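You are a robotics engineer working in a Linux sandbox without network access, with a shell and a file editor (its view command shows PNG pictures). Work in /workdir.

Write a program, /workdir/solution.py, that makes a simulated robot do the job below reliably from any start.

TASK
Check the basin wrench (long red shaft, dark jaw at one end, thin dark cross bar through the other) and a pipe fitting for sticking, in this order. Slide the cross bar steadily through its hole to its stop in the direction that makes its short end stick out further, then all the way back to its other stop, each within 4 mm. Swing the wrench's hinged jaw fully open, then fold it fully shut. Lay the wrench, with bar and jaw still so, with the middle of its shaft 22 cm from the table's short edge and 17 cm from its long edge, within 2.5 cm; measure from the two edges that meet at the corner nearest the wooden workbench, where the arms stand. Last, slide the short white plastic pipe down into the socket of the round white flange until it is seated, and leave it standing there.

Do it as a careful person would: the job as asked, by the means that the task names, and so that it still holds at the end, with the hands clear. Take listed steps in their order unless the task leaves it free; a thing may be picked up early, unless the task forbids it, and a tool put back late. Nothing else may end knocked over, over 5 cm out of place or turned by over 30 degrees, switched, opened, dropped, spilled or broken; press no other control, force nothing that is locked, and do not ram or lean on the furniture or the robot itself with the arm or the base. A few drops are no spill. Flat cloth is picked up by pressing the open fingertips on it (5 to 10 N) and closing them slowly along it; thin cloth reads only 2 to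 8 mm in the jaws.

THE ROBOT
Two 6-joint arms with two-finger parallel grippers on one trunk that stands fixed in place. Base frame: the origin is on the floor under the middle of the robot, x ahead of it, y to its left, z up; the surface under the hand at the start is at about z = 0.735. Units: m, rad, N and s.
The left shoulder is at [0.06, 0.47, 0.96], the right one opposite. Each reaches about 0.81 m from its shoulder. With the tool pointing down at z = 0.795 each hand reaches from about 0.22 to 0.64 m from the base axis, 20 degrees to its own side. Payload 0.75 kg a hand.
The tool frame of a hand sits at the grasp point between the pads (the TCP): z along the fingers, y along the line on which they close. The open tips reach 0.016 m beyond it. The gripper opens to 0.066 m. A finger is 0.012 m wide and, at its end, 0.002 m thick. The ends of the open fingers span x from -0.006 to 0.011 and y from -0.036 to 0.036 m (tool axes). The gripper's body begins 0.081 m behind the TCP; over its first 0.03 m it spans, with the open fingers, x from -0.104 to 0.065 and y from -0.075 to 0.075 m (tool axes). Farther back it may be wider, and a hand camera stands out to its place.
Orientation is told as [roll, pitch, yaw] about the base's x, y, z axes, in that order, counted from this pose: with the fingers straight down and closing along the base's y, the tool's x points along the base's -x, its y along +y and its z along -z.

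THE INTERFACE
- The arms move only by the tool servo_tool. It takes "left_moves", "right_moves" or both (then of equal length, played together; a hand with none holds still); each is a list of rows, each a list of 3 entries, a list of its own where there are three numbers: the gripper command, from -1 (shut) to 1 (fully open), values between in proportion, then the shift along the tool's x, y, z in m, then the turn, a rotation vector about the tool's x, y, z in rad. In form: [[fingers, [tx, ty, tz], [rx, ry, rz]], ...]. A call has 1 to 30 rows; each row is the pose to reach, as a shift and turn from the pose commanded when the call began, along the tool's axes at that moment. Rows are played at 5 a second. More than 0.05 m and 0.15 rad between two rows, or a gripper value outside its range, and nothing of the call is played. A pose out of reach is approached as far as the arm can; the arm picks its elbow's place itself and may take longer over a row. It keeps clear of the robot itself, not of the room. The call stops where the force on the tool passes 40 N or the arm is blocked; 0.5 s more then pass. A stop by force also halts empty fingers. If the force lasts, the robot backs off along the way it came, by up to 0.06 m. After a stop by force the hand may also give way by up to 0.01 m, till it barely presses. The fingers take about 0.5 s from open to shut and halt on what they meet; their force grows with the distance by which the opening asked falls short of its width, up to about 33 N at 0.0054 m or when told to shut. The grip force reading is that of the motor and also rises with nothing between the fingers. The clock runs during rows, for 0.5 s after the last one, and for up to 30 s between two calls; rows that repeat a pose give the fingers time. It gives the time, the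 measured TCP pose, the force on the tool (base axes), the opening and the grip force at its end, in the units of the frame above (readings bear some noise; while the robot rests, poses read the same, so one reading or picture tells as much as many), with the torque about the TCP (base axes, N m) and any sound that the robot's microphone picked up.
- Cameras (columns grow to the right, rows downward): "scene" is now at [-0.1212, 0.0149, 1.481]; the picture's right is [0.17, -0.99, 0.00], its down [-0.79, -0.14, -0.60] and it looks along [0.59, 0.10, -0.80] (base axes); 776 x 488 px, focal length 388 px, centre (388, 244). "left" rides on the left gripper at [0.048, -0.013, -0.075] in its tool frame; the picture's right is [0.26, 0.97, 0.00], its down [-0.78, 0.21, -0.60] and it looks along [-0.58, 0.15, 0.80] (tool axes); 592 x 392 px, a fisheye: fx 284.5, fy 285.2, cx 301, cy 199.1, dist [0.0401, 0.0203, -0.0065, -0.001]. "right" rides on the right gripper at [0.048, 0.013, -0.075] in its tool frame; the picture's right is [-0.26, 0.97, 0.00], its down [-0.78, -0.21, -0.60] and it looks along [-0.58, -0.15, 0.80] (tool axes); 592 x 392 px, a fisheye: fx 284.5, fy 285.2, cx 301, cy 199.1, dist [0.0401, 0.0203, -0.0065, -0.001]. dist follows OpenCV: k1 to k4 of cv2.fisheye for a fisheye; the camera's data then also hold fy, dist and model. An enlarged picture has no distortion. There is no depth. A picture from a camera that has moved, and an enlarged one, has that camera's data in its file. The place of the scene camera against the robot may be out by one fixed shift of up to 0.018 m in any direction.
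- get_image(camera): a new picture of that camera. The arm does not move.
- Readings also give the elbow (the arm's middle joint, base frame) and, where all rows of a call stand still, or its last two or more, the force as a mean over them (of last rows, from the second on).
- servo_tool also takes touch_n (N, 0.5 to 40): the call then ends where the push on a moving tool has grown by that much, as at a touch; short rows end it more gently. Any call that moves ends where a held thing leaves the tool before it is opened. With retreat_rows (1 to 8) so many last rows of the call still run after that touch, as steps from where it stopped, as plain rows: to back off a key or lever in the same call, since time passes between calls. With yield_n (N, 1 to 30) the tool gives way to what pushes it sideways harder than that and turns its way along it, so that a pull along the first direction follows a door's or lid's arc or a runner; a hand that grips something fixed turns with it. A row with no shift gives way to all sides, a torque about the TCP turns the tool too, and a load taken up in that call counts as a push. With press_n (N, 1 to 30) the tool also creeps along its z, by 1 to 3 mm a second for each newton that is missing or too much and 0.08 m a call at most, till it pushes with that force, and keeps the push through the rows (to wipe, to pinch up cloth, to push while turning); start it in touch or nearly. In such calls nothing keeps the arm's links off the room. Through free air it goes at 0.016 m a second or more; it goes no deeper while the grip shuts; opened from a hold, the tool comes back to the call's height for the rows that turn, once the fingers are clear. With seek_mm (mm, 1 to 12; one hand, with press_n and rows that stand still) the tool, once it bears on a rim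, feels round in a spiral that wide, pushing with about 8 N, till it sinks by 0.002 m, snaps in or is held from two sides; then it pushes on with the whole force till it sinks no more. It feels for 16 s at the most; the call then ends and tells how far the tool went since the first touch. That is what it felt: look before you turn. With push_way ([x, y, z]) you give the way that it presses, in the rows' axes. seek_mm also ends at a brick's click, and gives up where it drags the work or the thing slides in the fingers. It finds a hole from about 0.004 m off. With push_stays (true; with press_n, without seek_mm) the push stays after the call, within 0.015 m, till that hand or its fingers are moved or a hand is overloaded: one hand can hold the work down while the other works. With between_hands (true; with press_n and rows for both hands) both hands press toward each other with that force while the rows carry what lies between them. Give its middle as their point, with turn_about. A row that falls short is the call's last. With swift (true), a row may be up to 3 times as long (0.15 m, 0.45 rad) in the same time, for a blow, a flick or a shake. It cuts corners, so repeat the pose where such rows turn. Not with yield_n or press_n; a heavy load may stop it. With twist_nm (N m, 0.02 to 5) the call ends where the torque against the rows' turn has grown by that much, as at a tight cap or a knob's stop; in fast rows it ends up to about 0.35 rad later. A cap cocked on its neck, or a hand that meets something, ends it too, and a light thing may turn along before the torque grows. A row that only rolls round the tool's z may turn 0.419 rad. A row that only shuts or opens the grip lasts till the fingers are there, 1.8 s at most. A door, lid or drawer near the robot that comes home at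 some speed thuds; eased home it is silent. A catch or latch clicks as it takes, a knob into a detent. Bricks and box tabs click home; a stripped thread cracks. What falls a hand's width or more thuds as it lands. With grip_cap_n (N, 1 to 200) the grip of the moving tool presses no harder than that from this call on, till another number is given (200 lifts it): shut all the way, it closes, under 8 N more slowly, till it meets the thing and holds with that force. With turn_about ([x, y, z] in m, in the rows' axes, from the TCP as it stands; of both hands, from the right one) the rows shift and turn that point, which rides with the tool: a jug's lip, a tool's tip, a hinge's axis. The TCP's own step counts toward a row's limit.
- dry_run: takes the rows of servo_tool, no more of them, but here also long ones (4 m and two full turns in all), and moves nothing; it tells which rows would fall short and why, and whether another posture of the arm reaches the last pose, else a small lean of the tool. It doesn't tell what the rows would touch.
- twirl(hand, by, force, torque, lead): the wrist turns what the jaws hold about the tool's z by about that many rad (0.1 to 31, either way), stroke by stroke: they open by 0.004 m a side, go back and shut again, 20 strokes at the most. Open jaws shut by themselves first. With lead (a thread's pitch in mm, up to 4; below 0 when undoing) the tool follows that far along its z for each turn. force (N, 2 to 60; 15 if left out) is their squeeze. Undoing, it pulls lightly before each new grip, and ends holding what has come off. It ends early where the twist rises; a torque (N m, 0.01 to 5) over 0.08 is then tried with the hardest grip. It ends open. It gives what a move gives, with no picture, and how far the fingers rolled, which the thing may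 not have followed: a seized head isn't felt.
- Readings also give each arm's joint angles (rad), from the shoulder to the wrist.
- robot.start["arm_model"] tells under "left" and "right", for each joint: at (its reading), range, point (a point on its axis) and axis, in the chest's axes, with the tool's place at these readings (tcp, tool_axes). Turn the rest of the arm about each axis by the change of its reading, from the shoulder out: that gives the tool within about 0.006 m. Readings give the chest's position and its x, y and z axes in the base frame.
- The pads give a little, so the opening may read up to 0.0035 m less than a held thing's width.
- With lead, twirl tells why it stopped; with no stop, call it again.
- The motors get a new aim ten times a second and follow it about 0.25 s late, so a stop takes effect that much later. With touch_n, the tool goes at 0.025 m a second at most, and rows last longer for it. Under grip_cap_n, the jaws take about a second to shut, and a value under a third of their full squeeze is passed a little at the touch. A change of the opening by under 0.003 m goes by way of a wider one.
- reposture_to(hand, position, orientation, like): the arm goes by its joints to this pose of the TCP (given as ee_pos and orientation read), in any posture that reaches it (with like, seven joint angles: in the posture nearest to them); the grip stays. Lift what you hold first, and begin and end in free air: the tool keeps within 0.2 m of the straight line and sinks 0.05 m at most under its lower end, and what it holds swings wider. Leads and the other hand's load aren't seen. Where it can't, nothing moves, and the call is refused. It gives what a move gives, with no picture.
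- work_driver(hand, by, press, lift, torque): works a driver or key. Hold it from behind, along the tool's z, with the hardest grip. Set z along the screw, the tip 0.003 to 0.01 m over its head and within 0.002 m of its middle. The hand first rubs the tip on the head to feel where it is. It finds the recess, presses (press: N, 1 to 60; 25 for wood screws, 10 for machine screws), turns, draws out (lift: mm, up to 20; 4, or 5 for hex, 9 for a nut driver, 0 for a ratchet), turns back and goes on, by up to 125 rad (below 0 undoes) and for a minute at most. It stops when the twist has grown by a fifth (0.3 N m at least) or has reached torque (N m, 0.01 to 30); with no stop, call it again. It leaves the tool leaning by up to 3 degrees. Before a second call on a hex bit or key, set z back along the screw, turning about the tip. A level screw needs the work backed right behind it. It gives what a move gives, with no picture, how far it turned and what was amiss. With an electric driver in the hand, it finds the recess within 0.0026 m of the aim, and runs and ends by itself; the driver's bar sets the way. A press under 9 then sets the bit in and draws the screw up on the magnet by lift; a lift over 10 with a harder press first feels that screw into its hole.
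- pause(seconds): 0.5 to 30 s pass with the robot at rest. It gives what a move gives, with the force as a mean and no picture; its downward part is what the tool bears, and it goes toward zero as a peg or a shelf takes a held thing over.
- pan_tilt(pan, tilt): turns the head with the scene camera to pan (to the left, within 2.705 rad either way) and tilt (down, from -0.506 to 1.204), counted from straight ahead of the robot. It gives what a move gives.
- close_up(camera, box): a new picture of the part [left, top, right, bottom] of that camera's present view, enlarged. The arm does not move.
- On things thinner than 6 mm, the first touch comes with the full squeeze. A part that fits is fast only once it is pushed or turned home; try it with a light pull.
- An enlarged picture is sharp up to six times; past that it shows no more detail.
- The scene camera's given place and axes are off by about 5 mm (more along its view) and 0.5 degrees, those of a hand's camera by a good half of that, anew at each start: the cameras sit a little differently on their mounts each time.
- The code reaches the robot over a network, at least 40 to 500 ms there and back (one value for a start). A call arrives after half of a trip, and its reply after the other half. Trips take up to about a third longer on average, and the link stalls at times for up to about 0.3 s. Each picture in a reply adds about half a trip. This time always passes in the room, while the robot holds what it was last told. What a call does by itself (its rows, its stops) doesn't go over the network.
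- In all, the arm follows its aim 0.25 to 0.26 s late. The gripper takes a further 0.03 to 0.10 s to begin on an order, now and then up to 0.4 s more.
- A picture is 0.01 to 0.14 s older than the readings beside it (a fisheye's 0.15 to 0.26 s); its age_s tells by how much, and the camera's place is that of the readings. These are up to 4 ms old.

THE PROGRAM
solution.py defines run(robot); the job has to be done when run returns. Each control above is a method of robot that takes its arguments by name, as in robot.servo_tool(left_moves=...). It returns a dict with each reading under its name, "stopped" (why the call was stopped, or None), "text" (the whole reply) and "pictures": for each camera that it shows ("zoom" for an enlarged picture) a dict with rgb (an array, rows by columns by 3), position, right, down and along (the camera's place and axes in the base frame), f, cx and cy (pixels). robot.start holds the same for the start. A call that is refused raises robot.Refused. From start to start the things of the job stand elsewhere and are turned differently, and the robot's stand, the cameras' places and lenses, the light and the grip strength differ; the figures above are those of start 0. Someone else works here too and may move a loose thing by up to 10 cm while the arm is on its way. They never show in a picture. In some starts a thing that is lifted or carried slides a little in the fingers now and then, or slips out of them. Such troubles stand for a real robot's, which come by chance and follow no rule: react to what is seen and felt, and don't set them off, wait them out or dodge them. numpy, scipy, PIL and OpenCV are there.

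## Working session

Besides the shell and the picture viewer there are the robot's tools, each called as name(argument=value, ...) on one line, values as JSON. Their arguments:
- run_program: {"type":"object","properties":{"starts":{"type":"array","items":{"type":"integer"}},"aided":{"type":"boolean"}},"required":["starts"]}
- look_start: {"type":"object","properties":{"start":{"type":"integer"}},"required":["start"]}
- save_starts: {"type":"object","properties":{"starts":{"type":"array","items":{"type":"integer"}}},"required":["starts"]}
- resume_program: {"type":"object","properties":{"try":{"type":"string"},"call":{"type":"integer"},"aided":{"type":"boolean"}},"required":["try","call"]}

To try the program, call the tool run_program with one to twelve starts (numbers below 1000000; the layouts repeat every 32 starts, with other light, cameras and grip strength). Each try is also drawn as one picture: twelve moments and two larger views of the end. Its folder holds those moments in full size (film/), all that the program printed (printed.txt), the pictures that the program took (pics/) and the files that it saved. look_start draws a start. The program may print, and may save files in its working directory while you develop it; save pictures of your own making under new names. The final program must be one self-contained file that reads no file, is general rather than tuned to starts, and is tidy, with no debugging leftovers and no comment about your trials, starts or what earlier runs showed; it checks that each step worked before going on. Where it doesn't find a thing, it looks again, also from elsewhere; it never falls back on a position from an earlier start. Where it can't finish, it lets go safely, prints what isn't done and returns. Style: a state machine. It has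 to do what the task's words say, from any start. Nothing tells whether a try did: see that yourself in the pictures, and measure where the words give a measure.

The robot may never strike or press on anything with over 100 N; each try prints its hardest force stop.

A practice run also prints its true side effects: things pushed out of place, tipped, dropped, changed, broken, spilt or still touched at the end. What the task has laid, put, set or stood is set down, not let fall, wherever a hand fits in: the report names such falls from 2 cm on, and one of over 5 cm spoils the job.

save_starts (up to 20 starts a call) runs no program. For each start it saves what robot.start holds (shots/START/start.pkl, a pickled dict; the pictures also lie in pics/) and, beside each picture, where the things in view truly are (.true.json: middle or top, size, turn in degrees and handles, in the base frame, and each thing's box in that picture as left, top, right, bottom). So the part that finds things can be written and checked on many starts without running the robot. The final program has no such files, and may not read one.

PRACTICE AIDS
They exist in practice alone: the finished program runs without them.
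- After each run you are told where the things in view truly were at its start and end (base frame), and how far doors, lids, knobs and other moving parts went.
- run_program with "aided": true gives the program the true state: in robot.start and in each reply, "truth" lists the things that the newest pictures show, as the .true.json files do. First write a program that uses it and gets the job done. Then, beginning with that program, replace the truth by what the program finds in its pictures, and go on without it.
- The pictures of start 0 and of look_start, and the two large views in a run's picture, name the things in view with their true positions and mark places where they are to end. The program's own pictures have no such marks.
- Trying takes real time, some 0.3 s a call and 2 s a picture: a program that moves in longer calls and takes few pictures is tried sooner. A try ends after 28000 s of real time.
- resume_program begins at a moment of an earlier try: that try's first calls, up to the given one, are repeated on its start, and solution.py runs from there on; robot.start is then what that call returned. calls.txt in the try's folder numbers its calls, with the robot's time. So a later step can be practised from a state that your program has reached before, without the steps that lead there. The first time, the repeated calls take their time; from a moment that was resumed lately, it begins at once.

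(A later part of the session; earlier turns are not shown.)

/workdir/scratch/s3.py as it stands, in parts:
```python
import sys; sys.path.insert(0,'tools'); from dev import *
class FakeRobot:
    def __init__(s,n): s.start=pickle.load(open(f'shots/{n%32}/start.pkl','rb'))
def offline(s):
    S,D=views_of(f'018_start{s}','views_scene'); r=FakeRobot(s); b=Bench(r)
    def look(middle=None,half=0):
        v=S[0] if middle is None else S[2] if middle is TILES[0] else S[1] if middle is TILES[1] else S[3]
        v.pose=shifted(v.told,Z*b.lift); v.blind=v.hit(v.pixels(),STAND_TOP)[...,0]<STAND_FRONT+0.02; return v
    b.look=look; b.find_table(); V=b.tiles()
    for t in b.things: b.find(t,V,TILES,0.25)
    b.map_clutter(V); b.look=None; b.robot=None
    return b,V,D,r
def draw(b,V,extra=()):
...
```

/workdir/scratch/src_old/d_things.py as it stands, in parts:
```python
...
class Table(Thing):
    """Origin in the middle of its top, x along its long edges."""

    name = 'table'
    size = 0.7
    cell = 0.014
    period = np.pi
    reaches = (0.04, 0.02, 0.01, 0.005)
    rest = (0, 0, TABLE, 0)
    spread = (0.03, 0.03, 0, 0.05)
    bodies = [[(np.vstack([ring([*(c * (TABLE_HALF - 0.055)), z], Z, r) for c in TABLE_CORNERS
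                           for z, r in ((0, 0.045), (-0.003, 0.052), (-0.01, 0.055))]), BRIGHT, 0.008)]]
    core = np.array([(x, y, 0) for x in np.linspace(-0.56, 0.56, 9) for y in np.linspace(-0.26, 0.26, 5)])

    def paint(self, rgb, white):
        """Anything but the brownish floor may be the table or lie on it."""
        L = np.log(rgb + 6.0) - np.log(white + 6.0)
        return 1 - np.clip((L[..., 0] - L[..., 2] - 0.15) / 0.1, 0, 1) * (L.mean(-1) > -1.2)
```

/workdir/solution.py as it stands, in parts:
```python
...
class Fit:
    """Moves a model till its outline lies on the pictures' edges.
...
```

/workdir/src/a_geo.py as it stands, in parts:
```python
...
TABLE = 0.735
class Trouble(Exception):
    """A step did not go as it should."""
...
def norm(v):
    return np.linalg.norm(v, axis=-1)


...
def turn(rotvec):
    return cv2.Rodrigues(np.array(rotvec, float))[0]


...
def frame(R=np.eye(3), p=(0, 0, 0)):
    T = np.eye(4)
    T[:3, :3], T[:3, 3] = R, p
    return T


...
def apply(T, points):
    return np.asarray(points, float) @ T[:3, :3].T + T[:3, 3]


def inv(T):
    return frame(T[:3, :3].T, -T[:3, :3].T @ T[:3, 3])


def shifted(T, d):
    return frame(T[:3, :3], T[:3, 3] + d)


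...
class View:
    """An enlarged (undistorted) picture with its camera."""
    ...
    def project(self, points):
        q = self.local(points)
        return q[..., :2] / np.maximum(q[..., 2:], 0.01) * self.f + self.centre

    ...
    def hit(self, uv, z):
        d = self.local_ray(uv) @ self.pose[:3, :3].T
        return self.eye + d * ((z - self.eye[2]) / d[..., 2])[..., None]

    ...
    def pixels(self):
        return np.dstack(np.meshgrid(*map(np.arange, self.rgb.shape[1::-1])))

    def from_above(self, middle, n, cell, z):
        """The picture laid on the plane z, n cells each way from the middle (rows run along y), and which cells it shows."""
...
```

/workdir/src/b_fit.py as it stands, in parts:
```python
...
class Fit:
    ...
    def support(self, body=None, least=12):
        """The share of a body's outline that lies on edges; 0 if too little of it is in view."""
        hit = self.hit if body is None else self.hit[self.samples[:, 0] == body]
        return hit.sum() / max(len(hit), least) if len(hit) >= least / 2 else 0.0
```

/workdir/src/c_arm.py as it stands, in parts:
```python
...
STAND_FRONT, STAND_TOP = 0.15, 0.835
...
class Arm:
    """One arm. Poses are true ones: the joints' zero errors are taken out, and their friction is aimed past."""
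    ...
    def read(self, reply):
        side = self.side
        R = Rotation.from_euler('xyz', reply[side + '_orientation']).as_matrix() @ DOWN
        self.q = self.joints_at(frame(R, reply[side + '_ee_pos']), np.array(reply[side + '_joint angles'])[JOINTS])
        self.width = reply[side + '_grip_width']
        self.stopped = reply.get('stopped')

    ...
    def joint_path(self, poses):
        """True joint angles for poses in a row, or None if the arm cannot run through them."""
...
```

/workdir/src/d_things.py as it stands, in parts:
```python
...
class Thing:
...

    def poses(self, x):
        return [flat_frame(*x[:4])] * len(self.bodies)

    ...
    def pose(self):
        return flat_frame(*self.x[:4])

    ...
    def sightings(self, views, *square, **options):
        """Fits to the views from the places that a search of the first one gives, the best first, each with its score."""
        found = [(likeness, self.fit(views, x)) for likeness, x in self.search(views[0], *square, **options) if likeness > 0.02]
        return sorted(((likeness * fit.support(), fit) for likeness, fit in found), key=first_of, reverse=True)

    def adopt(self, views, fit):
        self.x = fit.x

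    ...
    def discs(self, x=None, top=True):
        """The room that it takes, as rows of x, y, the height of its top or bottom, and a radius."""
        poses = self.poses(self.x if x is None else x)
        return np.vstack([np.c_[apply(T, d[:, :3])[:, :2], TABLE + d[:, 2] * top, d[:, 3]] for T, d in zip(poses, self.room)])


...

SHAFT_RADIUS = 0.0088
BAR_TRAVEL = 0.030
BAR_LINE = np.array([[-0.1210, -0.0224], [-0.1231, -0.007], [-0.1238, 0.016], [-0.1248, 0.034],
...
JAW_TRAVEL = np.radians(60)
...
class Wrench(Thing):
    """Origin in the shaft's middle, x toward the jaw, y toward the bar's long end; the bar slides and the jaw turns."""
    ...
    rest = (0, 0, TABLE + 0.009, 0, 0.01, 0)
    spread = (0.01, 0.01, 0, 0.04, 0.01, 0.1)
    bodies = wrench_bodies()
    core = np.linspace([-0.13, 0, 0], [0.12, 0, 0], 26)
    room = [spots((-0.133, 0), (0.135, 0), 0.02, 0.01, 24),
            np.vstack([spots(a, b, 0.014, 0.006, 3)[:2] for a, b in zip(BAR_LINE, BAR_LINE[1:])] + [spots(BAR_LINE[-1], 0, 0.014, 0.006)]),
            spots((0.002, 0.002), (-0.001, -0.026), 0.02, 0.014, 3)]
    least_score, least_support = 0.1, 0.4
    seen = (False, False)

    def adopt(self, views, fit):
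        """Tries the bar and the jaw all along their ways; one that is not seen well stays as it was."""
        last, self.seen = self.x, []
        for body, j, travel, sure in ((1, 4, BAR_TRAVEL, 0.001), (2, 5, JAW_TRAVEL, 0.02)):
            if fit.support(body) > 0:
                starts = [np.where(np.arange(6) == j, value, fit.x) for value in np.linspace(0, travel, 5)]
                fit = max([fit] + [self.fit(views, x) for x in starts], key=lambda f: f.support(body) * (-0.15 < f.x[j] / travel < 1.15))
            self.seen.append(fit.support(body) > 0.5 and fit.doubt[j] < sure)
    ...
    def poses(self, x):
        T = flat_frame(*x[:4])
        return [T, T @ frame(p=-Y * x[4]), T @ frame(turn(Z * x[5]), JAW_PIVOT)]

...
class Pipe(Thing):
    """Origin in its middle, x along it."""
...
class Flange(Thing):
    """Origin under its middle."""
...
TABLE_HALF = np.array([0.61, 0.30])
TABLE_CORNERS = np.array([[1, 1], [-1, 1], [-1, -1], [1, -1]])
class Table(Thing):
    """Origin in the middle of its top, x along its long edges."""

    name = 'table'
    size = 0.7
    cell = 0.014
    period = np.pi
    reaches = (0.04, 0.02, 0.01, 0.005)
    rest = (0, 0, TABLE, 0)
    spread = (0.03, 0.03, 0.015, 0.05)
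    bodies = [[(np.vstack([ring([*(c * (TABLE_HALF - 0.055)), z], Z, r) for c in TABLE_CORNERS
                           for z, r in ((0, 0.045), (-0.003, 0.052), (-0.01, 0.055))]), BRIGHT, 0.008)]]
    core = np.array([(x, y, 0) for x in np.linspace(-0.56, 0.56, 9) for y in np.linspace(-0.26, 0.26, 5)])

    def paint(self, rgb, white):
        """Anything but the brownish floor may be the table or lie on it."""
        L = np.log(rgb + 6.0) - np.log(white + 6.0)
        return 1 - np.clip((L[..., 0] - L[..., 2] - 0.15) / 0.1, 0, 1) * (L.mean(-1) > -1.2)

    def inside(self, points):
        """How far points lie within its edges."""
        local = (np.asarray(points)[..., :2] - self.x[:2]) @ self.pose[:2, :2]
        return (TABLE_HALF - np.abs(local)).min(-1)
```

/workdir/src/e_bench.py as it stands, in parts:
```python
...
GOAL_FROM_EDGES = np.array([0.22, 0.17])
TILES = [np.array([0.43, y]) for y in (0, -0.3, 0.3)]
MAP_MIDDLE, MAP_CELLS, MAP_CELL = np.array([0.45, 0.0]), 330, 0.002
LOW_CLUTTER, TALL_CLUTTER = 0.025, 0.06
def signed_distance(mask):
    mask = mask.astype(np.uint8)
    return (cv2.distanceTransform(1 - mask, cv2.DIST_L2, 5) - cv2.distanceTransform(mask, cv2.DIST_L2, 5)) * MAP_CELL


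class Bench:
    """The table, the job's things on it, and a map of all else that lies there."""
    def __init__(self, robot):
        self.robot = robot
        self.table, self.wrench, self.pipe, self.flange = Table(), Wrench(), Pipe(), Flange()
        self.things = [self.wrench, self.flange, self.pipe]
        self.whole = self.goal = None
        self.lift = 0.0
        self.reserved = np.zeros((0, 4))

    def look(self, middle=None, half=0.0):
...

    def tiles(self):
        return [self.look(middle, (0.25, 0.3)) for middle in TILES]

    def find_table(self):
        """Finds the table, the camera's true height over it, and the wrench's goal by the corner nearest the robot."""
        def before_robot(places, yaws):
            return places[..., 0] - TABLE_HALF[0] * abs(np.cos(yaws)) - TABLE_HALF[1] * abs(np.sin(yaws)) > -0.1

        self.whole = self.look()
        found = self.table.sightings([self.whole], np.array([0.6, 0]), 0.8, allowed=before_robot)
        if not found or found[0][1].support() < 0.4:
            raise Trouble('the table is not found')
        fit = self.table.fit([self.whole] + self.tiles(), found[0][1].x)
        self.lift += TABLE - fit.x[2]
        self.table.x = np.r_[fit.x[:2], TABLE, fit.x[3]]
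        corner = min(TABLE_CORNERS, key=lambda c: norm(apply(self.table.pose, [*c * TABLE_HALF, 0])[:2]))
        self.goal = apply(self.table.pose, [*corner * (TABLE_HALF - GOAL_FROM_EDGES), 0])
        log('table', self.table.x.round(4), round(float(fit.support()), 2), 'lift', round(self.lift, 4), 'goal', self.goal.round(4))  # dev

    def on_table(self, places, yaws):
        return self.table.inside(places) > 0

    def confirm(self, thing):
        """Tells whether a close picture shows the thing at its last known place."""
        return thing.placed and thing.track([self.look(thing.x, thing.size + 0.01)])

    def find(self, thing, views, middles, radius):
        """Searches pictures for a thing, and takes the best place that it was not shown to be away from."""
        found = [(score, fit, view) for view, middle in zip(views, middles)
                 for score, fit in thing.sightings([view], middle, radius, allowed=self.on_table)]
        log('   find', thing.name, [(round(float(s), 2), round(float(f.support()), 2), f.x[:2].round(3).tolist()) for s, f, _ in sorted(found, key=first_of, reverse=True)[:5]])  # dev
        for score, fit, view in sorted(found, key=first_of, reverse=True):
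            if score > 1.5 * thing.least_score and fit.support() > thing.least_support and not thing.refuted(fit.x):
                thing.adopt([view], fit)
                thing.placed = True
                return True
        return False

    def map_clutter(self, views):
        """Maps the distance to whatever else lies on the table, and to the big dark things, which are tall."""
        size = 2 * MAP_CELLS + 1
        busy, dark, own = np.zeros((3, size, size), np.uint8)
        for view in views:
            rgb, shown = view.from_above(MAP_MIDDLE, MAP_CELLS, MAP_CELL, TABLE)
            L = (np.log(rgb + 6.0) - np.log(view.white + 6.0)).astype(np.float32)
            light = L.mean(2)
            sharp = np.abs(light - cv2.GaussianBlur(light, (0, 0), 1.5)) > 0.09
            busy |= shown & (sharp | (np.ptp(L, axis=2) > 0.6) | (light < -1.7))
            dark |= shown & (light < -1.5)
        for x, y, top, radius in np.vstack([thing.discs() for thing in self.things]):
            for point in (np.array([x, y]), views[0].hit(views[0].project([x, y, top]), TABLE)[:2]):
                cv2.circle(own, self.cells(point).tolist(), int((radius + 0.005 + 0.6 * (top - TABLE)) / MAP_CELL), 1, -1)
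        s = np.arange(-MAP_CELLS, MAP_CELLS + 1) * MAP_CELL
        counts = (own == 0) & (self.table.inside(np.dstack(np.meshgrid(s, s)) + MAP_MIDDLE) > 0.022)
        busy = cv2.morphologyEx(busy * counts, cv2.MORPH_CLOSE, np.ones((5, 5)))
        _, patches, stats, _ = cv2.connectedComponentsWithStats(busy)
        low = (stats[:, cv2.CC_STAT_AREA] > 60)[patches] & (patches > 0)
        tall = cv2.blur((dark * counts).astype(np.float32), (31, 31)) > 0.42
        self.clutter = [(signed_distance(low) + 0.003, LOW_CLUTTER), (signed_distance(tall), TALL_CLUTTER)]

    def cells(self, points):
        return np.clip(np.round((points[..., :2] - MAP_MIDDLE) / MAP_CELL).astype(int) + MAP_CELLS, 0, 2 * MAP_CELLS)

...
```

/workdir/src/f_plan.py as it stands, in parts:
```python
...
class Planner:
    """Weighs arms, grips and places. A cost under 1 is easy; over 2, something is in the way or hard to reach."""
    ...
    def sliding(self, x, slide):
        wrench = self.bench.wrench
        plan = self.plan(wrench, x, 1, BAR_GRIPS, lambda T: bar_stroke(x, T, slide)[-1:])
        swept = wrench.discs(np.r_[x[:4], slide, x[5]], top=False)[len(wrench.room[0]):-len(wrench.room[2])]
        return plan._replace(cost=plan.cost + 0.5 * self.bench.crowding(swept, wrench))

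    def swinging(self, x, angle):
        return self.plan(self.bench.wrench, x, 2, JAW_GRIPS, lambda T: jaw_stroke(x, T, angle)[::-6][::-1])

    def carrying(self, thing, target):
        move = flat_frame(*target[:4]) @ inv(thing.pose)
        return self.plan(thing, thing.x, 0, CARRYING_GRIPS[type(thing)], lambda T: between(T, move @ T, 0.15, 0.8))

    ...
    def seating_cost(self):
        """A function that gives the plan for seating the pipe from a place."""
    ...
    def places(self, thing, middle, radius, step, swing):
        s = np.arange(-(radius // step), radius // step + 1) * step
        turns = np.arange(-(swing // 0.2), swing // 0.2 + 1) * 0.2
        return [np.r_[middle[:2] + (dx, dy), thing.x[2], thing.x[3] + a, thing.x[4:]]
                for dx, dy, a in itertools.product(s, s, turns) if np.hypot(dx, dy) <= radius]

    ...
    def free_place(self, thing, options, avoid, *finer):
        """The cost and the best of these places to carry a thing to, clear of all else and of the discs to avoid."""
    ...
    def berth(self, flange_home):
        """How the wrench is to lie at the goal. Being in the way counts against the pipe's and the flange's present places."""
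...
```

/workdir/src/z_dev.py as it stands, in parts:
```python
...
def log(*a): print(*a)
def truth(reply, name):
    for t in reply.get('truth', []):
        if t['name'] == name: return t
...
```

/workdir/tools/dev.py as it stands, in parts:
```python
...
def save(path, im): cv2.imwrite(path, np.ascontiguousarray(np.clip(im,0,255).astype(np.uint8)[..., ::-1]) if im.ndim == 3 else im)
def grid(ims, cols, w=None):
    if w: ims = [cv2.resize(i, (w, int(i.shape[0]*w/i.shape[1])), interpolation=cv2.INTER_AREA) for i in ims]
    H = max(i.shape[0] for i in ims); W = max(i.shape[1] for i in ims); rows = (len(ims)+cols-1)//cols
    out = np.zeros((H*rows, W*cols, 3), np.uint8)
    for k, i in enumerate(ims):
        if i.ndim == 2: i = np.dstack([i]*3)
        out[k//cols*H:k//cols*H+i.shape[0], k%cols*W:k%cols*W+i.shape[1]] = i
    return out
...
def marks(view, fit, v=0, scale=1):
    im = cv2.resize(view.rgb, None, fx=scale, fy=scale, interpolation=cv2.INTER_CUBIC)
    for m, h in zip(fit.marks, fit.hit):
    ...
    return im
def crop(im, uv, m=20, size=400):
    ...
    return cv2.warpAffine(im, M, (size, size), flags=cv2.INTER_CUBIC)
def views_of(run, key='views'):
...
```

```bash
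cd /workdir && python3 - <<'E'
s=open('src/e_bench.py').read()
a=s.index('    def find_table(self):'); b=s.index('    def on_table')
s=s[:a]+'''    def find_table(self):
        def before_robot(places, yaws):
            return places[..., 0] - TABLE_HALF[0] * abs(np.cos(yaws)) - TABLE_HALF[1] * abs(np.sin(yaws)) > -0.1

        self.whole = self.look()
        found = self.table.sightings([self.whole], np.array([0.6, 0]), 0.8, allowed=before_robot)
        if not found or found[0][1].support() < 0.4:
            raise Trouble('the table is not found')
        self.table.x = found[0][1].x

    def find_goal(self, tiles):
        """Corrects the camera's height by the wrench's length, then measures off the goal from the corner nearest the robot."""
        wrench, table = self.wrench, self.table
        view = self.look(wrench.x, wrench.size + 0.01)
        starts = [np.r_[view.hit(view.project(apply(wrench.pose, X * along)), wrench.x[2] + up), wrench.x[3:]]
                  for along in (-0.005, 0, 0.005) for up in np.linspace(-0.02, 0.02, 5)]
        spread = np.r_[0.015, 0.015, 0.015, wrench.spread[3:]]
        fit = max((Fit([view], wrench.bodies, wrench.poses, x, spread, wrench.reaches) for x in starts), key=Fit.support)
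        if fit.support() > wrench.least_support:
            self.lift += wrench.x[2] - fit.x[2]
            wrench.x[:2] = fit.x[:2]
        for view in [self.whole] + tiles:
            view.pose = shifted(view.told, Z * self.lift)
        table.x = table.fit([self.whole] + tiles, table.x).x
        corner = min(TABLE_CORNERS, key=lambda c: norm(apply(table.pose, [*c * TABLE_HALF, 0])[:2]))
        self.goal = apply(table.pose, [*corner * (TABLE_HALF - GOAL_FROM_EDGES), 0])
        log('table', table.x.round(4), round(float(fit.support()), 2), 'lift', round(self.lift, 4), 'goal', self.goal.round(4))  # dev

'''+s[b:]
open('src/e_bench.py','w').write(s)
s=open('src/d_things.py').read()
s=s.replace("spread = (0.03, 0.03, 0.015, 0.05)","spread = (0.03, 0.03, 0, 0.05)")
open('src/d_things.py','w').write(s)
s=open('scratch/s3.py').read()
s=s.replace("else S[3]","else S[3] if middle is TILES[2] else S[4]")
s=s.replace("    for t in b.things: b.find(t,V,TILES,0.25)\n","""    b.find(b.wrench,V,TILES,0.25); b.find_goal(V); b.confirm(b.wrench)
    G={33:(0.375,0.078),37:(0.32,-0.21),60:(0.42,0.34)}.get(s,(0.41,0.042)); tw=truth({'truth':D['truth']},'basin wrench')
    print('GOAL ERR',((b.goal[:2]-b.wrench.x[:2]-G+tw['centre'][:2])*1000).round(1))
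    for t in b.things[1:]: b.find(t,V,TILES,0.25)
""")
open('scratch/s3.py','w').write(s)
E
python3 scratch/s3.py | grep -v "find"
cat > scratch/s4.py <<'E'
import sys; sys.path.insert(0,'tools'); sys.path.insert(0,'scratch'); from s3 import *
def load(s):
    r=FakeRobot(s); b=Bench(r); b.table.x,b.goal,b.lift,xs,b.clutter,vs=pickle.load(open(f'scratch/bench{s}.pkl','rb'))
    for t,x in zip(b.things,xs): t.x=x
    V=[]
    for d in vs: v=View.__new__(View); v.__dict__.update(d); V.append(v)
    arms=[a for a in (Arm(r,'left'),Arm(r,'right')) if norm((a.shoulder-b.goal)[:2])<0.7]
    return b,V,Planner(b,arms)
def show(p):
    if p.arm is None: return 'NONE'
    T=p.thing.poses(p.thing.x)[p.part]@p.hold; q=p.arm.joint_path([T]); 
    return f"{p.cost:.2f} {p.arm.side} tilt {np.degrees(np.arccos(-T[2,2])):.0f} q {q and np.degrees(q[0]).round()}"
if __name__=='__main__':
  ims=[]
  for s in (33,37,60,50,54,42):
    b,V,P=load(s); w=b.wrench; t=time.time(); print(s)
    print(' out',show(P.sliding(w.x,0.035)),'\n jaw',show(P.swinging(w.x,1.1)),round(time.time()-t,1)); t=time.time()
    w.x[4:]=0; c,x=P.berth(b.flange.x); print(' berth',round(c,2),((x[:2]-b.goal[:2])*1000).round(),np.degrees(x[3]).round(),show(P.carrying(w,x)),round(time.time()-t,1)); t=time.time()
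    seat=P.seating_cost(); print(' seat',show(seat(b.pipe.x)),round(time.time()-t,1)); t=time.time()
    c,xp=P.free_place(b.pipe,P.places(b.pipe,b.pipe.x,0.24,0.02,1.5),w.discs(x),lambda x:seat(x).cost); print(' pipe',round(c,2),show(P.carrying(b.pipe,xp)),round(time.time()-t,1))
    ims.append(draw(b,V,[(w.discs(x),(255,0,0)),(b.pipe.discs(xp),(0,160,160))]))
  save('scratch/a.png',grid(ims,3))
E
python3 scratch/s4.py
```

```text
   parts [0.51, 0.68, 0.87] [ 0.1  0.1  0.   1.2  0.4 15.1] slide 6.4 jaw -1.8
table [ 0.7474 -0.0856  0.735  -0.7753] 0.67 lift 0.0064 goal [0.3779 0.0946 0.735 ]
   track basin wrench 0.35 [0.56, 0.61, 0.91] [ 0.  -0.   0.   1.1  0.7 51.5]
   parts [0.56, 0.61, 0.91] [ 0.1  0.1  0.   0.8  0.3 10.1] slide 7.1 jaw 1.3
GOAL ERR [ 3.7 -1.9]
33 15.0
   parts [0.45, 0.56, 0.35] [ 0.2  0.1  0.   1.3  0.4 36.5] slide 0.4 jaw 14.2
table [ 0.4514 -0.5968  0.735  -1.5668] 0.63 lift 0.0206 goal [ 0.3198 -0.2073  0.735 ]
   track basin wrench 0.34 [0.58, 0.5, 0.71] [ -3.5   0.    0.    5.5   1.6 121.6]
   parts [0.58, 0.5, 0.71] [ 0.1  0.1  0.   0.8  0.2 11. ] slide 1.9 jaw 6.9
GOAL ERR [ 6.5 -2.7]
37 15.1
   parts [0.57, 0.56, 0.89] [ 0.2  0.1  0.   1.4  0.4 13.9] slide 4.2 jaw 0.2
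table [ 0.5486 -0.0441  0.735  -1.5678] 0.69 lift 0.0136 goal [0.4175 0.3455 0.735 ]
   track basin wrench 0.46 [0.58, 0.72, 0.95] [ -0.   -0.    0.    0.6   3.5 -28.7]
   parts [0.57, 0.72, 0.95] [0.1 0.1 0.  0.8 0.2 8.9] slide 7.7 jaw -1.4
GOAL ERR [1.2 1.1]
60 15.0
   parts [0.6, 0.77, 0.89] [ 0.2  0.2  0.   1.7  0.7 16.7] slide -2.1 jaw -0.4
table [ 0.7813 -0.1325  0.735  -0.7785] 0.6 lift -0.0015 goal [0.4123 0.0488 0.735 ]
   track basin wrench 0.36 [0.42, 0.64, 0.89] [-0.   0.   0.   0.1 -1.6 10.9]
   parts [0.39, 0.64, 0.91] [0.1 0.1 0.  0.9 0.4 9.4] slide -3.7 jaw 0.5
GOAL ERR [11.2 -0.5]
50 15.0
   parts [0.38, 0.55, 0.83] [ 0.2  0.2  0.   1.4  0.6 14.9] slide 8.9 jaw 2.2
table [ 0.7886 -0.1493  0.735  -0.7901] 0.67 lift 0.0145 goal [0.4217 0.0363 0.735 ]
   track basin wrench 0.33 [0.6, 0.56, 0.9] [ -0.   -0.    0.    0.3  -1.5 -25.3]
   parts [0.61, 0.56, 0.9] [ 0.1  0.1  0.   0.8  0.3 10.2] slide 7.4 jaw 0.9
GOAL ERR [ 3.4 -2.2]
54 15.1
   parts [0.36, 0.59, 0.87] [ 0.2  0.1  0.   1.4  0.5 16.3] slide -1.7 jaw -2.5
table [ 0.7924 -0.1378  0.735  -0.7815] 0.62 lift 0.0176 goal [0.424  0.0446 0.735 ]
   track basin wrench 0.36 [0.59, 0.51, 0.82] [-0.   0.   0.   1.4  4.5 38.3]
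   parts [0.57, 0.6, 0.81] [ 0.1  0.1  0.   0.8  0.3 10.3] slide 7.0 jaw -1.2
GOAL ERR [ 2.8 -1.7]
42 15.1
33
 out 0.00 left tilt 0 q [60. 40. 91.  0. 49. 22.] 
 jaw 0.00 left tilt 0 q [ 27.  39.  93.  -0.  48. -15.] 0.0
 berth 2.22 [-4. -8.] 13.0 0.03 left tilt 0 q [ 47.  33. 105.   0.  41.  94.] 0.2
 seat 0.26 right tilt 20 q [ 50.  41.  92.  23.  34. -59.] 0.1
 pipe 0.43 0.04 right tilt 0 q [ 54.  46.  78.   0.  55. 144.] 6.3
37
 out 0.49 right tilt 7 q [ 58.  32. 108.   8.  44. 134.] 
 jaw 1.13 right tilt 9 q [ 39.  54.  63.  -5.  56. -57.] 0.1
 berth 1.43 [8. 4.] 2.0 0.00 right tilt 0 q [50. 43. 86.  0. 52. 48.] 0.2
 seat 1.23 right tilt 33 q [  29.   29.  124.   12.   58. -154.] 0.1
 pipe 1.41 0.25 right tilt 14 q [ 29.  20. 136.  13.  37.  21.] 16.7
60
 out 0.19 left tilt 9 q [ 20.  18. 139. -17.  28. -47.] 
 jaw 0.05 left tilt 0 q [ 5. 46. 78.  0. 55. 95.] 0.0
 berth 1.22 [8. 8.] 2.0 0.00 left tilt 0 q [  4.  28. 116.  -0.  36.   5.] 0.2
 seat 0.70 left tilt 22 q [ 34.  28. 120.   3.  54. 161.] 0.1
 pipe 0.55 0.07 left tilt 0 q [ 36.  20. 134.  -0.  26. -12.] 8.4
50
 out 0.20 right tilt 0 q [ 55.  53.  65.  -0.  62. -88.] 
 jaw 0.93 left tilt 23 q [ 31.  48.  77.   9.  32. -18.] 0.1
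 berth 0.49 [0. 0.] 12.0 0.33 left tilt 0 q [46. 55. 60.  0. 64. 93.] 0.3
 seat 0.45 right tilt 32 q [ 58.  38. 104. -57.  28.  98.] 0.1
 pipe 0.61 0.06 right tilt 0 q [48. 46. 80.  0. 54. 39.] 6.5
54
 out 0.09 right tilt 0 q [ 64.  51.  69.   0.  60. 102.] 
 jaw 0.00 left tilt 0 q [34. 44. 83. -0. 53. -9.] 0.0
 berth 1.71 [0. 0.] 12.0 0.45 left tilt 26 q [ 59.  43.  89. -30.  58. 123.] 0.3
 seat 0.40 right tilt 20 q [ 38.  53.  66.   6.  41. -16.] 0.0
 pipe 0.73 0.36 right tilt 29 q [ 38.  51.  74.  13.  28. -22.] 8.9
42
 out 0.21 left tilt 9 q [54. 47. 78. -3. 47. 18.] 
 jaw 0.26 left tilt 11 q [ 24.  48.  75.   6.  46. -25.] 0.1
 berth 1.64 [0. 0.] 12.0 0.27 left tilt 14 q [ 47.  46.  81. -17.  56. 104.] 0.3
 seat 0.25 right tilt 20 q [  52.   45.   84.   25.   55. -108.] 0.0
 pipe 0.39 0.00 right tilt 0 q [59. 44. 84.  0. 52. 93.] 3.5
```

View /workdir/scratch/a.png

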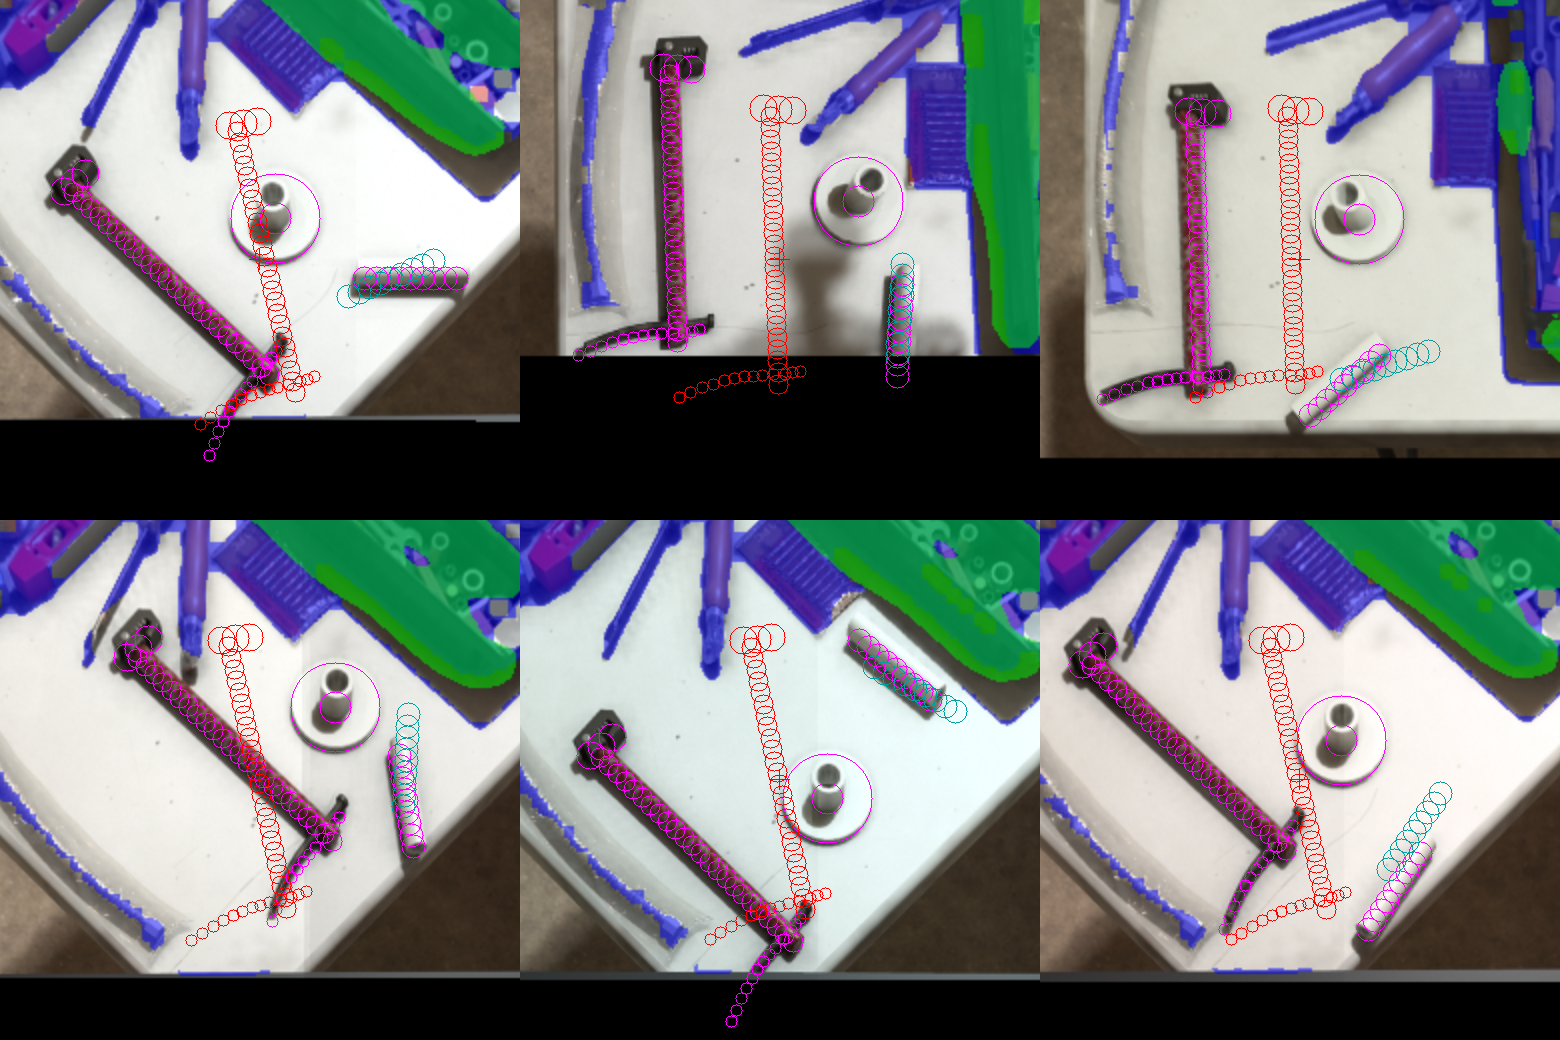

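```bash
cd /workdir && cat > scratch/v9.py <<'E'
import sys; sys.path.insert(0,'tools'); from dev import *
log=lambda *a:None
import dev; dev.log=log
ims=[]
for s in (37,50,33,42):
    S,D=views_of(f'018_start{s}','views_scene'); v=S[4]; v.blind=v.hit(v.pixels(),STAND_TOP)[...,0]<STAND_FRONT+0.02
    tw=truth({'truth':D['truth']},'basin wrench'); res=[]
    for lift in np.arange(-0.006,0.0241,0.003):
        v.pose=shifted(v.told,Z*lift); w=Wrench(); w.x[:2]=tw['centre'][:2]; w.x[3]=np.radians(tw['yaw'])
        f=w.sightings([v],w.x,0.04,0.1)[0][1]; w.adopt([v],f); f=w.fit([v],w.x); res.append((f.support(),lift,f,marks(v,f,0,2)))
    print(s,[(round(l*1000),round(float(q),2),round(f.x[4]*1000)) for q,l,f,_ in res])
    q,l,f,im=max(res,key=first_of)
    for b in (1,2): ims.append(crop(im,f.marks[f.samples[:,0]==b][:,1:3]*2,30,380))
save('scratch/a.png',grid(ims,4))
E
python3 scratch/v9.py
```

```text
37 [(-6, 0.41, 1), (-3, 0.44, 2), (0, 0.45, 1), (3, 0.47, 1), (6, 0.57, 0), (9, 0.61, 1), (12, 0.57, 8), (15, 0.54, 8), (18, 0.59, 2), (21, 0.69, 7), (24, 0.69, 7)]
50 [(-6, 0.53, -3), (-3, 0.56, -3), (0, 0.6, -4), (3, 0.59, 2), (6, 0.66, 7), (9, 0.71, 7), (12, 0.72, 7), (15, 0.65, 7), (18, 0.65, 7), (21, 0.65, 8), (24, 0.65, 8)]
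33 [(-6, 0.5, 1), (-3, 0.57, -2), (0, 0.55, 7), (3, 0.64, 7), (6, 0.66, 7), (9, 0.65, 7), (12, 0.63, 7), (15, 0.62, 7), (18, 0.62, 8), (21, 0.6, 8), (24, 0.59, 8)]
42 [(-6, 0.41, -3), (-3, 0.42, -2), (0, 0.48, -2), (3, 0.53, -2), (6, 0.55, -1), (9, 0.54, -2), (12, 0.58, 7), (15, 0.62, 7), (18, 0.63, 7), (21, 0.62, 8), (24, 0.62, 7)]
```

View /workdir/scratch/a.png

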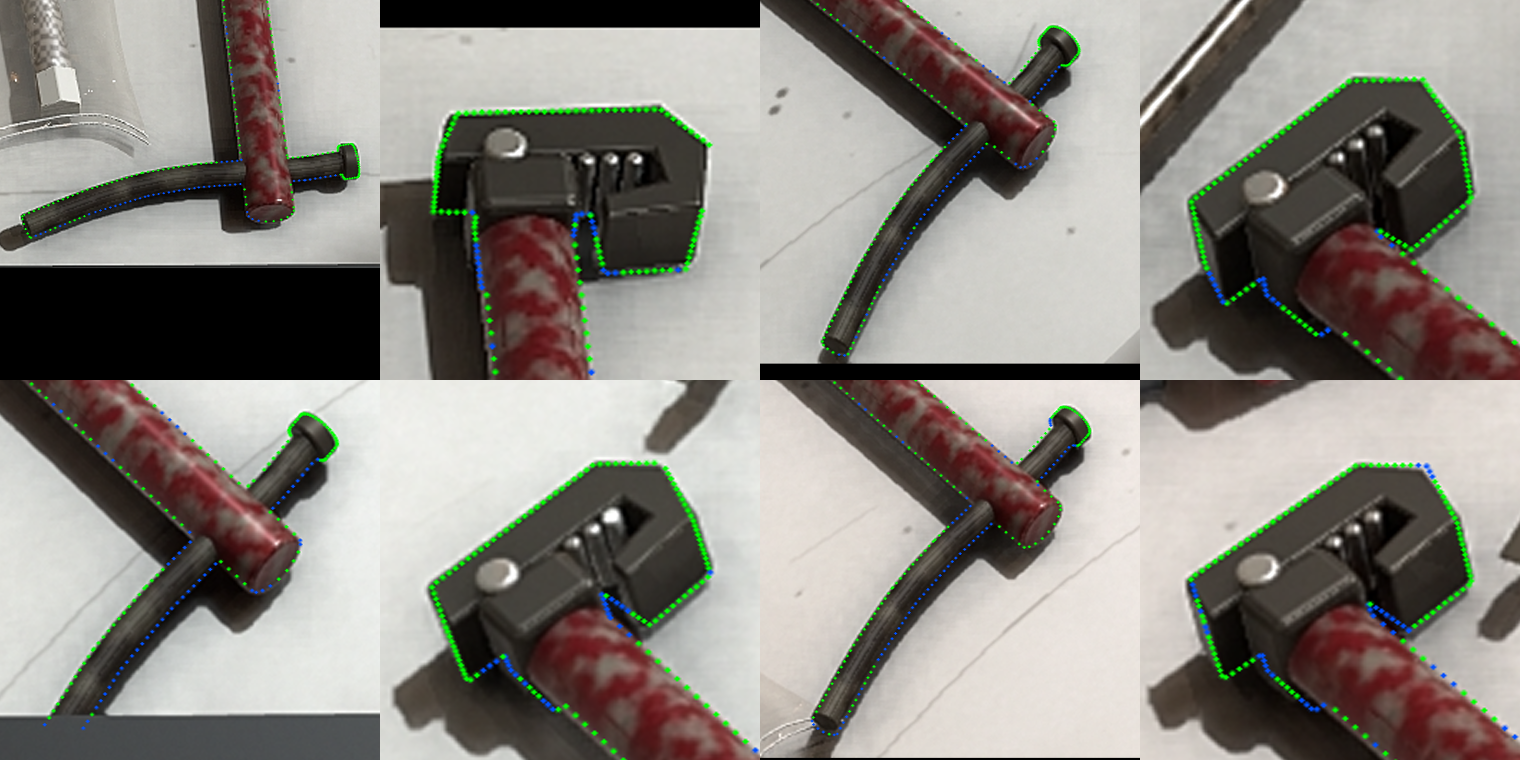

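```bash
cd /workdir && python3 - <<'E'
s=open('src/e_bench.py').read()
a=s.index('    def tiles(self):'); b=s.index('    def on_table')
s=s[:a]+'''    def tiles(self):
        return [self.look(middle, (0.25, 0.3)) for middle in self.middles]

    def find_table(self, pan):
        def before_robot(places, yaws):
            return places[..., 0] - TABLE_HALF[0] * abs(np.cos(yaws)) - TABLE_HALF[1] * abs(np.sin(yaws)) > -0.1

        self.robot.pan_tilt(pan=pan, tilt=0.85)
        self.middles = [turn(Z * pan) @ [0.43, y, 0] for y in (0, -0.3, 0.3)]
        self.whole = self.look()
        found = self.table.sightings([self.whole], np.array([0.6, 0]), 0.8, allowed=before_robot)
        if not found or found[0][1].support() < 0.4:
            raise Trouble('the table is not found')
        self.table.x = found[0][1].x

    def find_goal(self, tiles):
        """Corrects the camera's height by the wrench's length, then measures off the goal from the corner nearest the robot."""
        wrench, table = self.wrench, self.table
        view = self.look(wrench.x, wrench.size + 0.01)
        pixel, trials = view.project(wrench.x[:3]), []
        for lift in np.arange(-0.03, 0.031, 0.004):
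            view.pose = shifted(view.told, Z * lift)
            for _, fit in wrench.sightings([view], view.hit(pixel, wrench.x[2]), 0.015, 0.03, count=2)[:1]:
                fit = wrench.refined([view], fit)
                trials.append((fit.support(), lift, fit.x))
        support, lift, x = max(trials, key=first_of, default=(0, None, None))
        if support < wrench.least_support:
            raise Trouble('the wrench is unclear')
        view.pose = shifted(view.told, Z * lift)
        fit = Fit([view], wrench.bodies, wrench.poses, x, np.r_[0.01, 0.01, 0.005, wrench.spread[3:]], (0.002, 0.001))
        self.lift, wrench.x = lift + x[2] - fit.x[2], np.r_[fit.x[:2], x[2], fit.x[3:]]
        for view in [self.whole] + tiles:
            view.pose = shifted(view.told, Z * self.lift)
        table.x = table.fit([self.whole] + tiles, table.x).x
        corner = min(TABLE_CORNERS, key=lambda c: norm(apply(table.pose, [*c * TABLE_HALF, 0])[:2]))
        self.goal = apply(table.pose, [*corner * (TABLE_HALF - GOAL_FROM_EDGES), 0])
        log('table', table.x.round(4), round(float(fit.support()), 2), 'lift', round(self.lift, 4), 'goal', self.goal.round(4))  # dev

'''+s[b:]
s=s.replace("TILES = [np.array([0.43, y]) for y in (0, -0.3, 0.3)]\n","")
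s=s.replace("self.whole = self.goal = None","self.whole = self.middles = self.goal = self.clutter = None")
s=s.replace("        self.reserved = np.zeros((0, 4))\n","")
a=s.index('    def map_clutter'); b=s.index('    def cells')
s=s[:a]+'''    def map_clutter(self, views):
        """Maps the distance to whatever else lies on the table, and to the big dark things, which are tall."""
        size = 2 * MAP_CELLS + 1
        busy, dark, own, shade = np.zeros((4, size, size), np.uint8)
        for view in views:
            rgb, shown = view.from_above(MAP_MIDDLE, MAP_CELLS, MAP_CELL, TABLE)
            L = (np.log(rgb + 6.0) - np.log(view.white + 6.0)).astype(np.float32)
            light = L.mean(2)
            sharp = np.abs(light - cv2.GaussianBlur(light, (0, 0), 1.5)) > 0.09
            busy |= shown & (sharp | (np.ptp(L, axis=2) > 0.6) | (light < -1.7))
            dark |= shown & (light < -1.0)
        for x, y, top, radius in np.vstack([thing.discs() for thing in self.things]):
            for point in views[0].hit(views[0].project([[x, y, TABLE], [x, y, top]]), TABLE):
                cv2.circle(own, self.cells(point).tolist(), int((radius + 0.009) / MAP_CELL), 1, -1)
                cv2.circle(shade, self.cells(point).tolist(), int((radius + 0.008 + 0.7 * (top - TABLE)) / MAP_CELL), 1, -1)
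        s = np.arange(-MAP_CELLS, MAP_CELLS + 1) * MAP_CELL
        busy &= self.table.inside(np.dstack(np.meshgrid(s, s)) + MAP_MIDDLE) > 0.022
        _, patches, stats, _ = cv2.connectedComponentsWithStats(cv2.morphologyEx(busy * (1 - shade), cv2.MORPH_CLOSE, np.ones((5, 5))))
        low = (stats[:, cv2.CC_STAT_AREA] > 25)[patches] & (patches > 0)
        low |= (signed_distance(low) < 0.014) & (busy > own)
        tall = cv2.blur((dark * low).astype(np.float32), (31, 31)) > 0.5
        self.clutter = [(signed_distance(low) + 0.003, LOW_CLUTTER), (signed_distance(tall), TALL_CLUTTER)]

'''+s[b:]
open('src/e_bench.py','w').write(s)

s=open('src/d_things.py').read()
a=s.index('    def adopt(self, views, fit):\n        """Tries'); b=s.index("    def poses(self, x):\n        T = flat_frame")
s=s[:a]+'''    def refined(self, views, fit):
        """The best fit with the bar and the jaw tried all along their ways."""
        for body, j, travel in ((1, SLIDE, BAR_TRAVEL), (2, ANGLE, JAW_TRAVEL)):
            if fit.support(body) > 0:
                starts = [np.where(np.arange(6) == j, value, fit.x) for value in np.linspace(0, travel, 5)]
                fit = max([fit] + [self.fit(views, x) for x in starts], key=lambda f: f.support() * (-0.12 < f.x[j] / travel < 1.12))
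        return fit

    def adopt(self, views, fit):
        """A part that is not seen well stays as it was."""
        fit = self.refined(views, fit)
        self.seen = {SLIDE: fit.support(1) > 0.5 and fit.doubt[SLIDE] < 0.001, ANGLE: fit.support(2) > 0.5 and fit.doubt[ANGLE] < 0.02}
        log('   parts', [round(float(fit.support(b)), 2) for b in range(3)], (fit.doubt * 1000).round(1), 'slide', round(fit.x[4] * 1000, 1), 'jaw', round(np.degrees(fit.x[5]), 1))  # dev
        self.x = np.where([self.seen.get(j, True) for j in range(6)], fit.x, self.x)

'''+s[b:]
s=s.replace("    seen = (False, False)\n","    seen = None\n")
s=s.replace("SHAFT_RADIUS = 0.0088\n","SLIDE, ANGLE = 4, 5\nSHAFT_RADIUS = 0.0088\n")
open('src/d_things.py','w').write(s)
s=open('scratch/s3.py').read()
s=s.replace("class FakeRobot:\n","class FakeRobot:\n    def pan_tilt(s,**k): pass\n").replace("TILES","b.middles").replace("b.find_table()","b.find_table(0)")
open('scratch/s3.py','w').write(s)
E
python3 scratch/s3.py | grep -v "find\|parts\|track"; python3 scratch/s4.py | grep -v "pipe\|seat"
cat > scratch/v10.py <<'E'
import sys; sys.path.insert(0,'tools'); from dev import *
V,D=views_of('016_start25'); ims=[]
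for v in V[-3:]:
    v.blind=None
    t=copy.copy(v); t.pose=D['mount']; G=D['G']
    po=lambda x:[G@frame(turn([0,x[3],x[4]]),x[:3])]
    f=Fit([t],Pipe.bodies,po,np.zeros(5),[0.01,0.0006,0.002,0.08,0.01],(0.003,0.002,0.001,0.0005))
    P=v.pose@inv(D['mount'])@po(f.x)[0]
    print('pipe',(f.x*1000).round(2),(f.doubt*1000).round(2),round(f.support(),2),'end',apply(P,X*0.055).round(4),P[:3,0].round(3))
    im=marks(t,f,0,2)
    g=Fit([v],Flange.bodies,Flange().poses,np.r_[D['fl'],0],[.005,.005,.002,0],(0.004,0.002,0.001,0.0005)); print('flange',g.x.round(4),(g.doubt*1000).round(2),round(g.support(),2))
    t.rgb=im; t.f*=2
    for m,h in zip(g.marks,g.hit): cv2.circle(im,tuple(((m[1:3]+0.5)*2*8-4).astype(int).tolist()),8,(255,255,0) if h>0.4 else (255,0,0),-1,cv2.LINE_AA,3)
    ims.append(im[:700,200:900])
save('scratch/b.png',grid(ims[1:],2))
E
python3 scratch/v10.py
```

```text
table [ 0.7474 -0.0856  0.735  -0.7753] 0.66 lift 0.0066 goal [0.3779 0.0946 0.735 ]
GOAL ERR [ 3.7 -1.9]
33 22.4
table [ 0.4531 -0.5968  0.735  -1.5668] 0.69 lift 0.0222 goal [ 0.3216 -0.2073  0.735 ]
GOAL ERR [ 3.2 -2.4]
37 22.9
table [ 0.5486 -0.0441  0.735  -1.5678] 0.69 lift 0.0136 goal [0.4175 0.3455 0.735 ]
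GOAL ERR [1.2 1.1]
60 23.1
table [ 0.7854 -0.1311  0.735  -0.7793] 0.72 lift 0.0109 goal [0.4166 0.0505 0.735 ]
GOAL ERR [ 4.2 -1.7]
50 24.0
table [ 0.7885 -0.1493  0.735  -0.79  ] 0.67 lift 0.0144 goal [0.4217 0.0363 0.735 ]
GOAL ERR [ 3.4 -2.2]
54 22.8
table [ 0.7929 -0.1376  0.735  -0.7819] 0.59 lift 0.0193 goal [0.4246 0.045  0.735 ]
GOAL ERR [6.  2.1]
42 22.3
33
 out 0.05 left tilt 0 q [60. 40. 91.  0. 49. 22.] 
 jaw 0.00 left tilt 0 q [ 27.  39.  93.  -0.  48. -15.] 0.0
 berth 2.65 [-12.   0.] 13.0 0.03 left tilt 0 q [ 47.  33. 105.   0.  41.  94.] 0.2
37
 out 0.37 right tilt 7 q [ 56.  32. 109.   7.  44. 133.] 
 jaw 1.29 right tilt 9 q [ 40.  55.  61.  -6.  58. -48.] 0.1
 berth 1.35 [8. 0.] 2.0 0.00 right tilt 0 q [49. 43. 85.  0. 52. 47.] 0.2
60
 out 0.19 left tilt 9 q [ 20.  18. 139. -17.  28. -47.] 
 jaw 0.05 left tilt 0 q [ 5. 46. 79.  0. 55. 94.] 0.0
 berth 1.22 [8. 8.] 2.0 0.00 left tilt 0 q [  4.  28. 116.  -0.  36.   5.] 0.2
50
 out 0.26 right tilt 0 q [52. 54. 62.  0. 64. 90.] 
 jaw 2.05 left tilt 24 q [33. 48. 77. -8. 31. -6.] 0.1
 berth 0.62 [0. 0.] 12.0 0.43 left tilt 0 q [45. 57. 58.  0. 66. 92.] 0.4
54
 out 0.09 right tilt 0 q [ 64.  51.  69.   0.  60. 102.] 
 jaw 0.00 left tilt 0 q [ 34.  44.  83.  -0.  53. -10.] 0.0
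 berth 1.71 [0. 0.] 12.0 0.45 left tilt 26 q [ 59.  43.  90. -30.  58. 123.] 0.3
42
 out 0.22 left tilt 9 q [54. 46. 80. -3. 46. 19.] 
 jaw 0.62 left tilt 14 q [ 21.  48.  74.  14.  48. -19.] 0.1
 berth 1.62 [0. 0.] 12.0 0.27 left tilt 14 q [ 48.  46.  80. -17.  56. 104.] 0.3
pipe [ -1.06  -0.24   0.47 -38.84   1.28] [ 0.27  0.06  0.22 10.91  1.99] 0.94 end [ 0.4147 -0.0003  0.7849] [0.224 0.974 0.036]
flange [0.5084 0.029  0.7354 0.    ] [0.27 0.19 0.53 0.  ] 0.86
pipe [  0.88  -0.11   1.13 -32.05  -5.96] [ 0.28  0.06  0.2  10.89  2.02] 0.96 end [0.5102 0.0258 0.7985] [-0.016 -0.021 -1.   ]
flange [0.511  0.0306 0.7333 0.    ] [0.17 0.3  0.23 0.  ] 0.93
pipe [  1.02  -0.17   1.54 -30.72  -5.29] [ 0.28  0.06  0.2  10.82  1.96] 0.95 end [0.5097 0.026  0.7705] [-0.017 -0.021 -1.   ]
flange [0.5107 0.0308 0.7338 0.    ] [0.12 0.19 0.12 0.  ] 0.72
```

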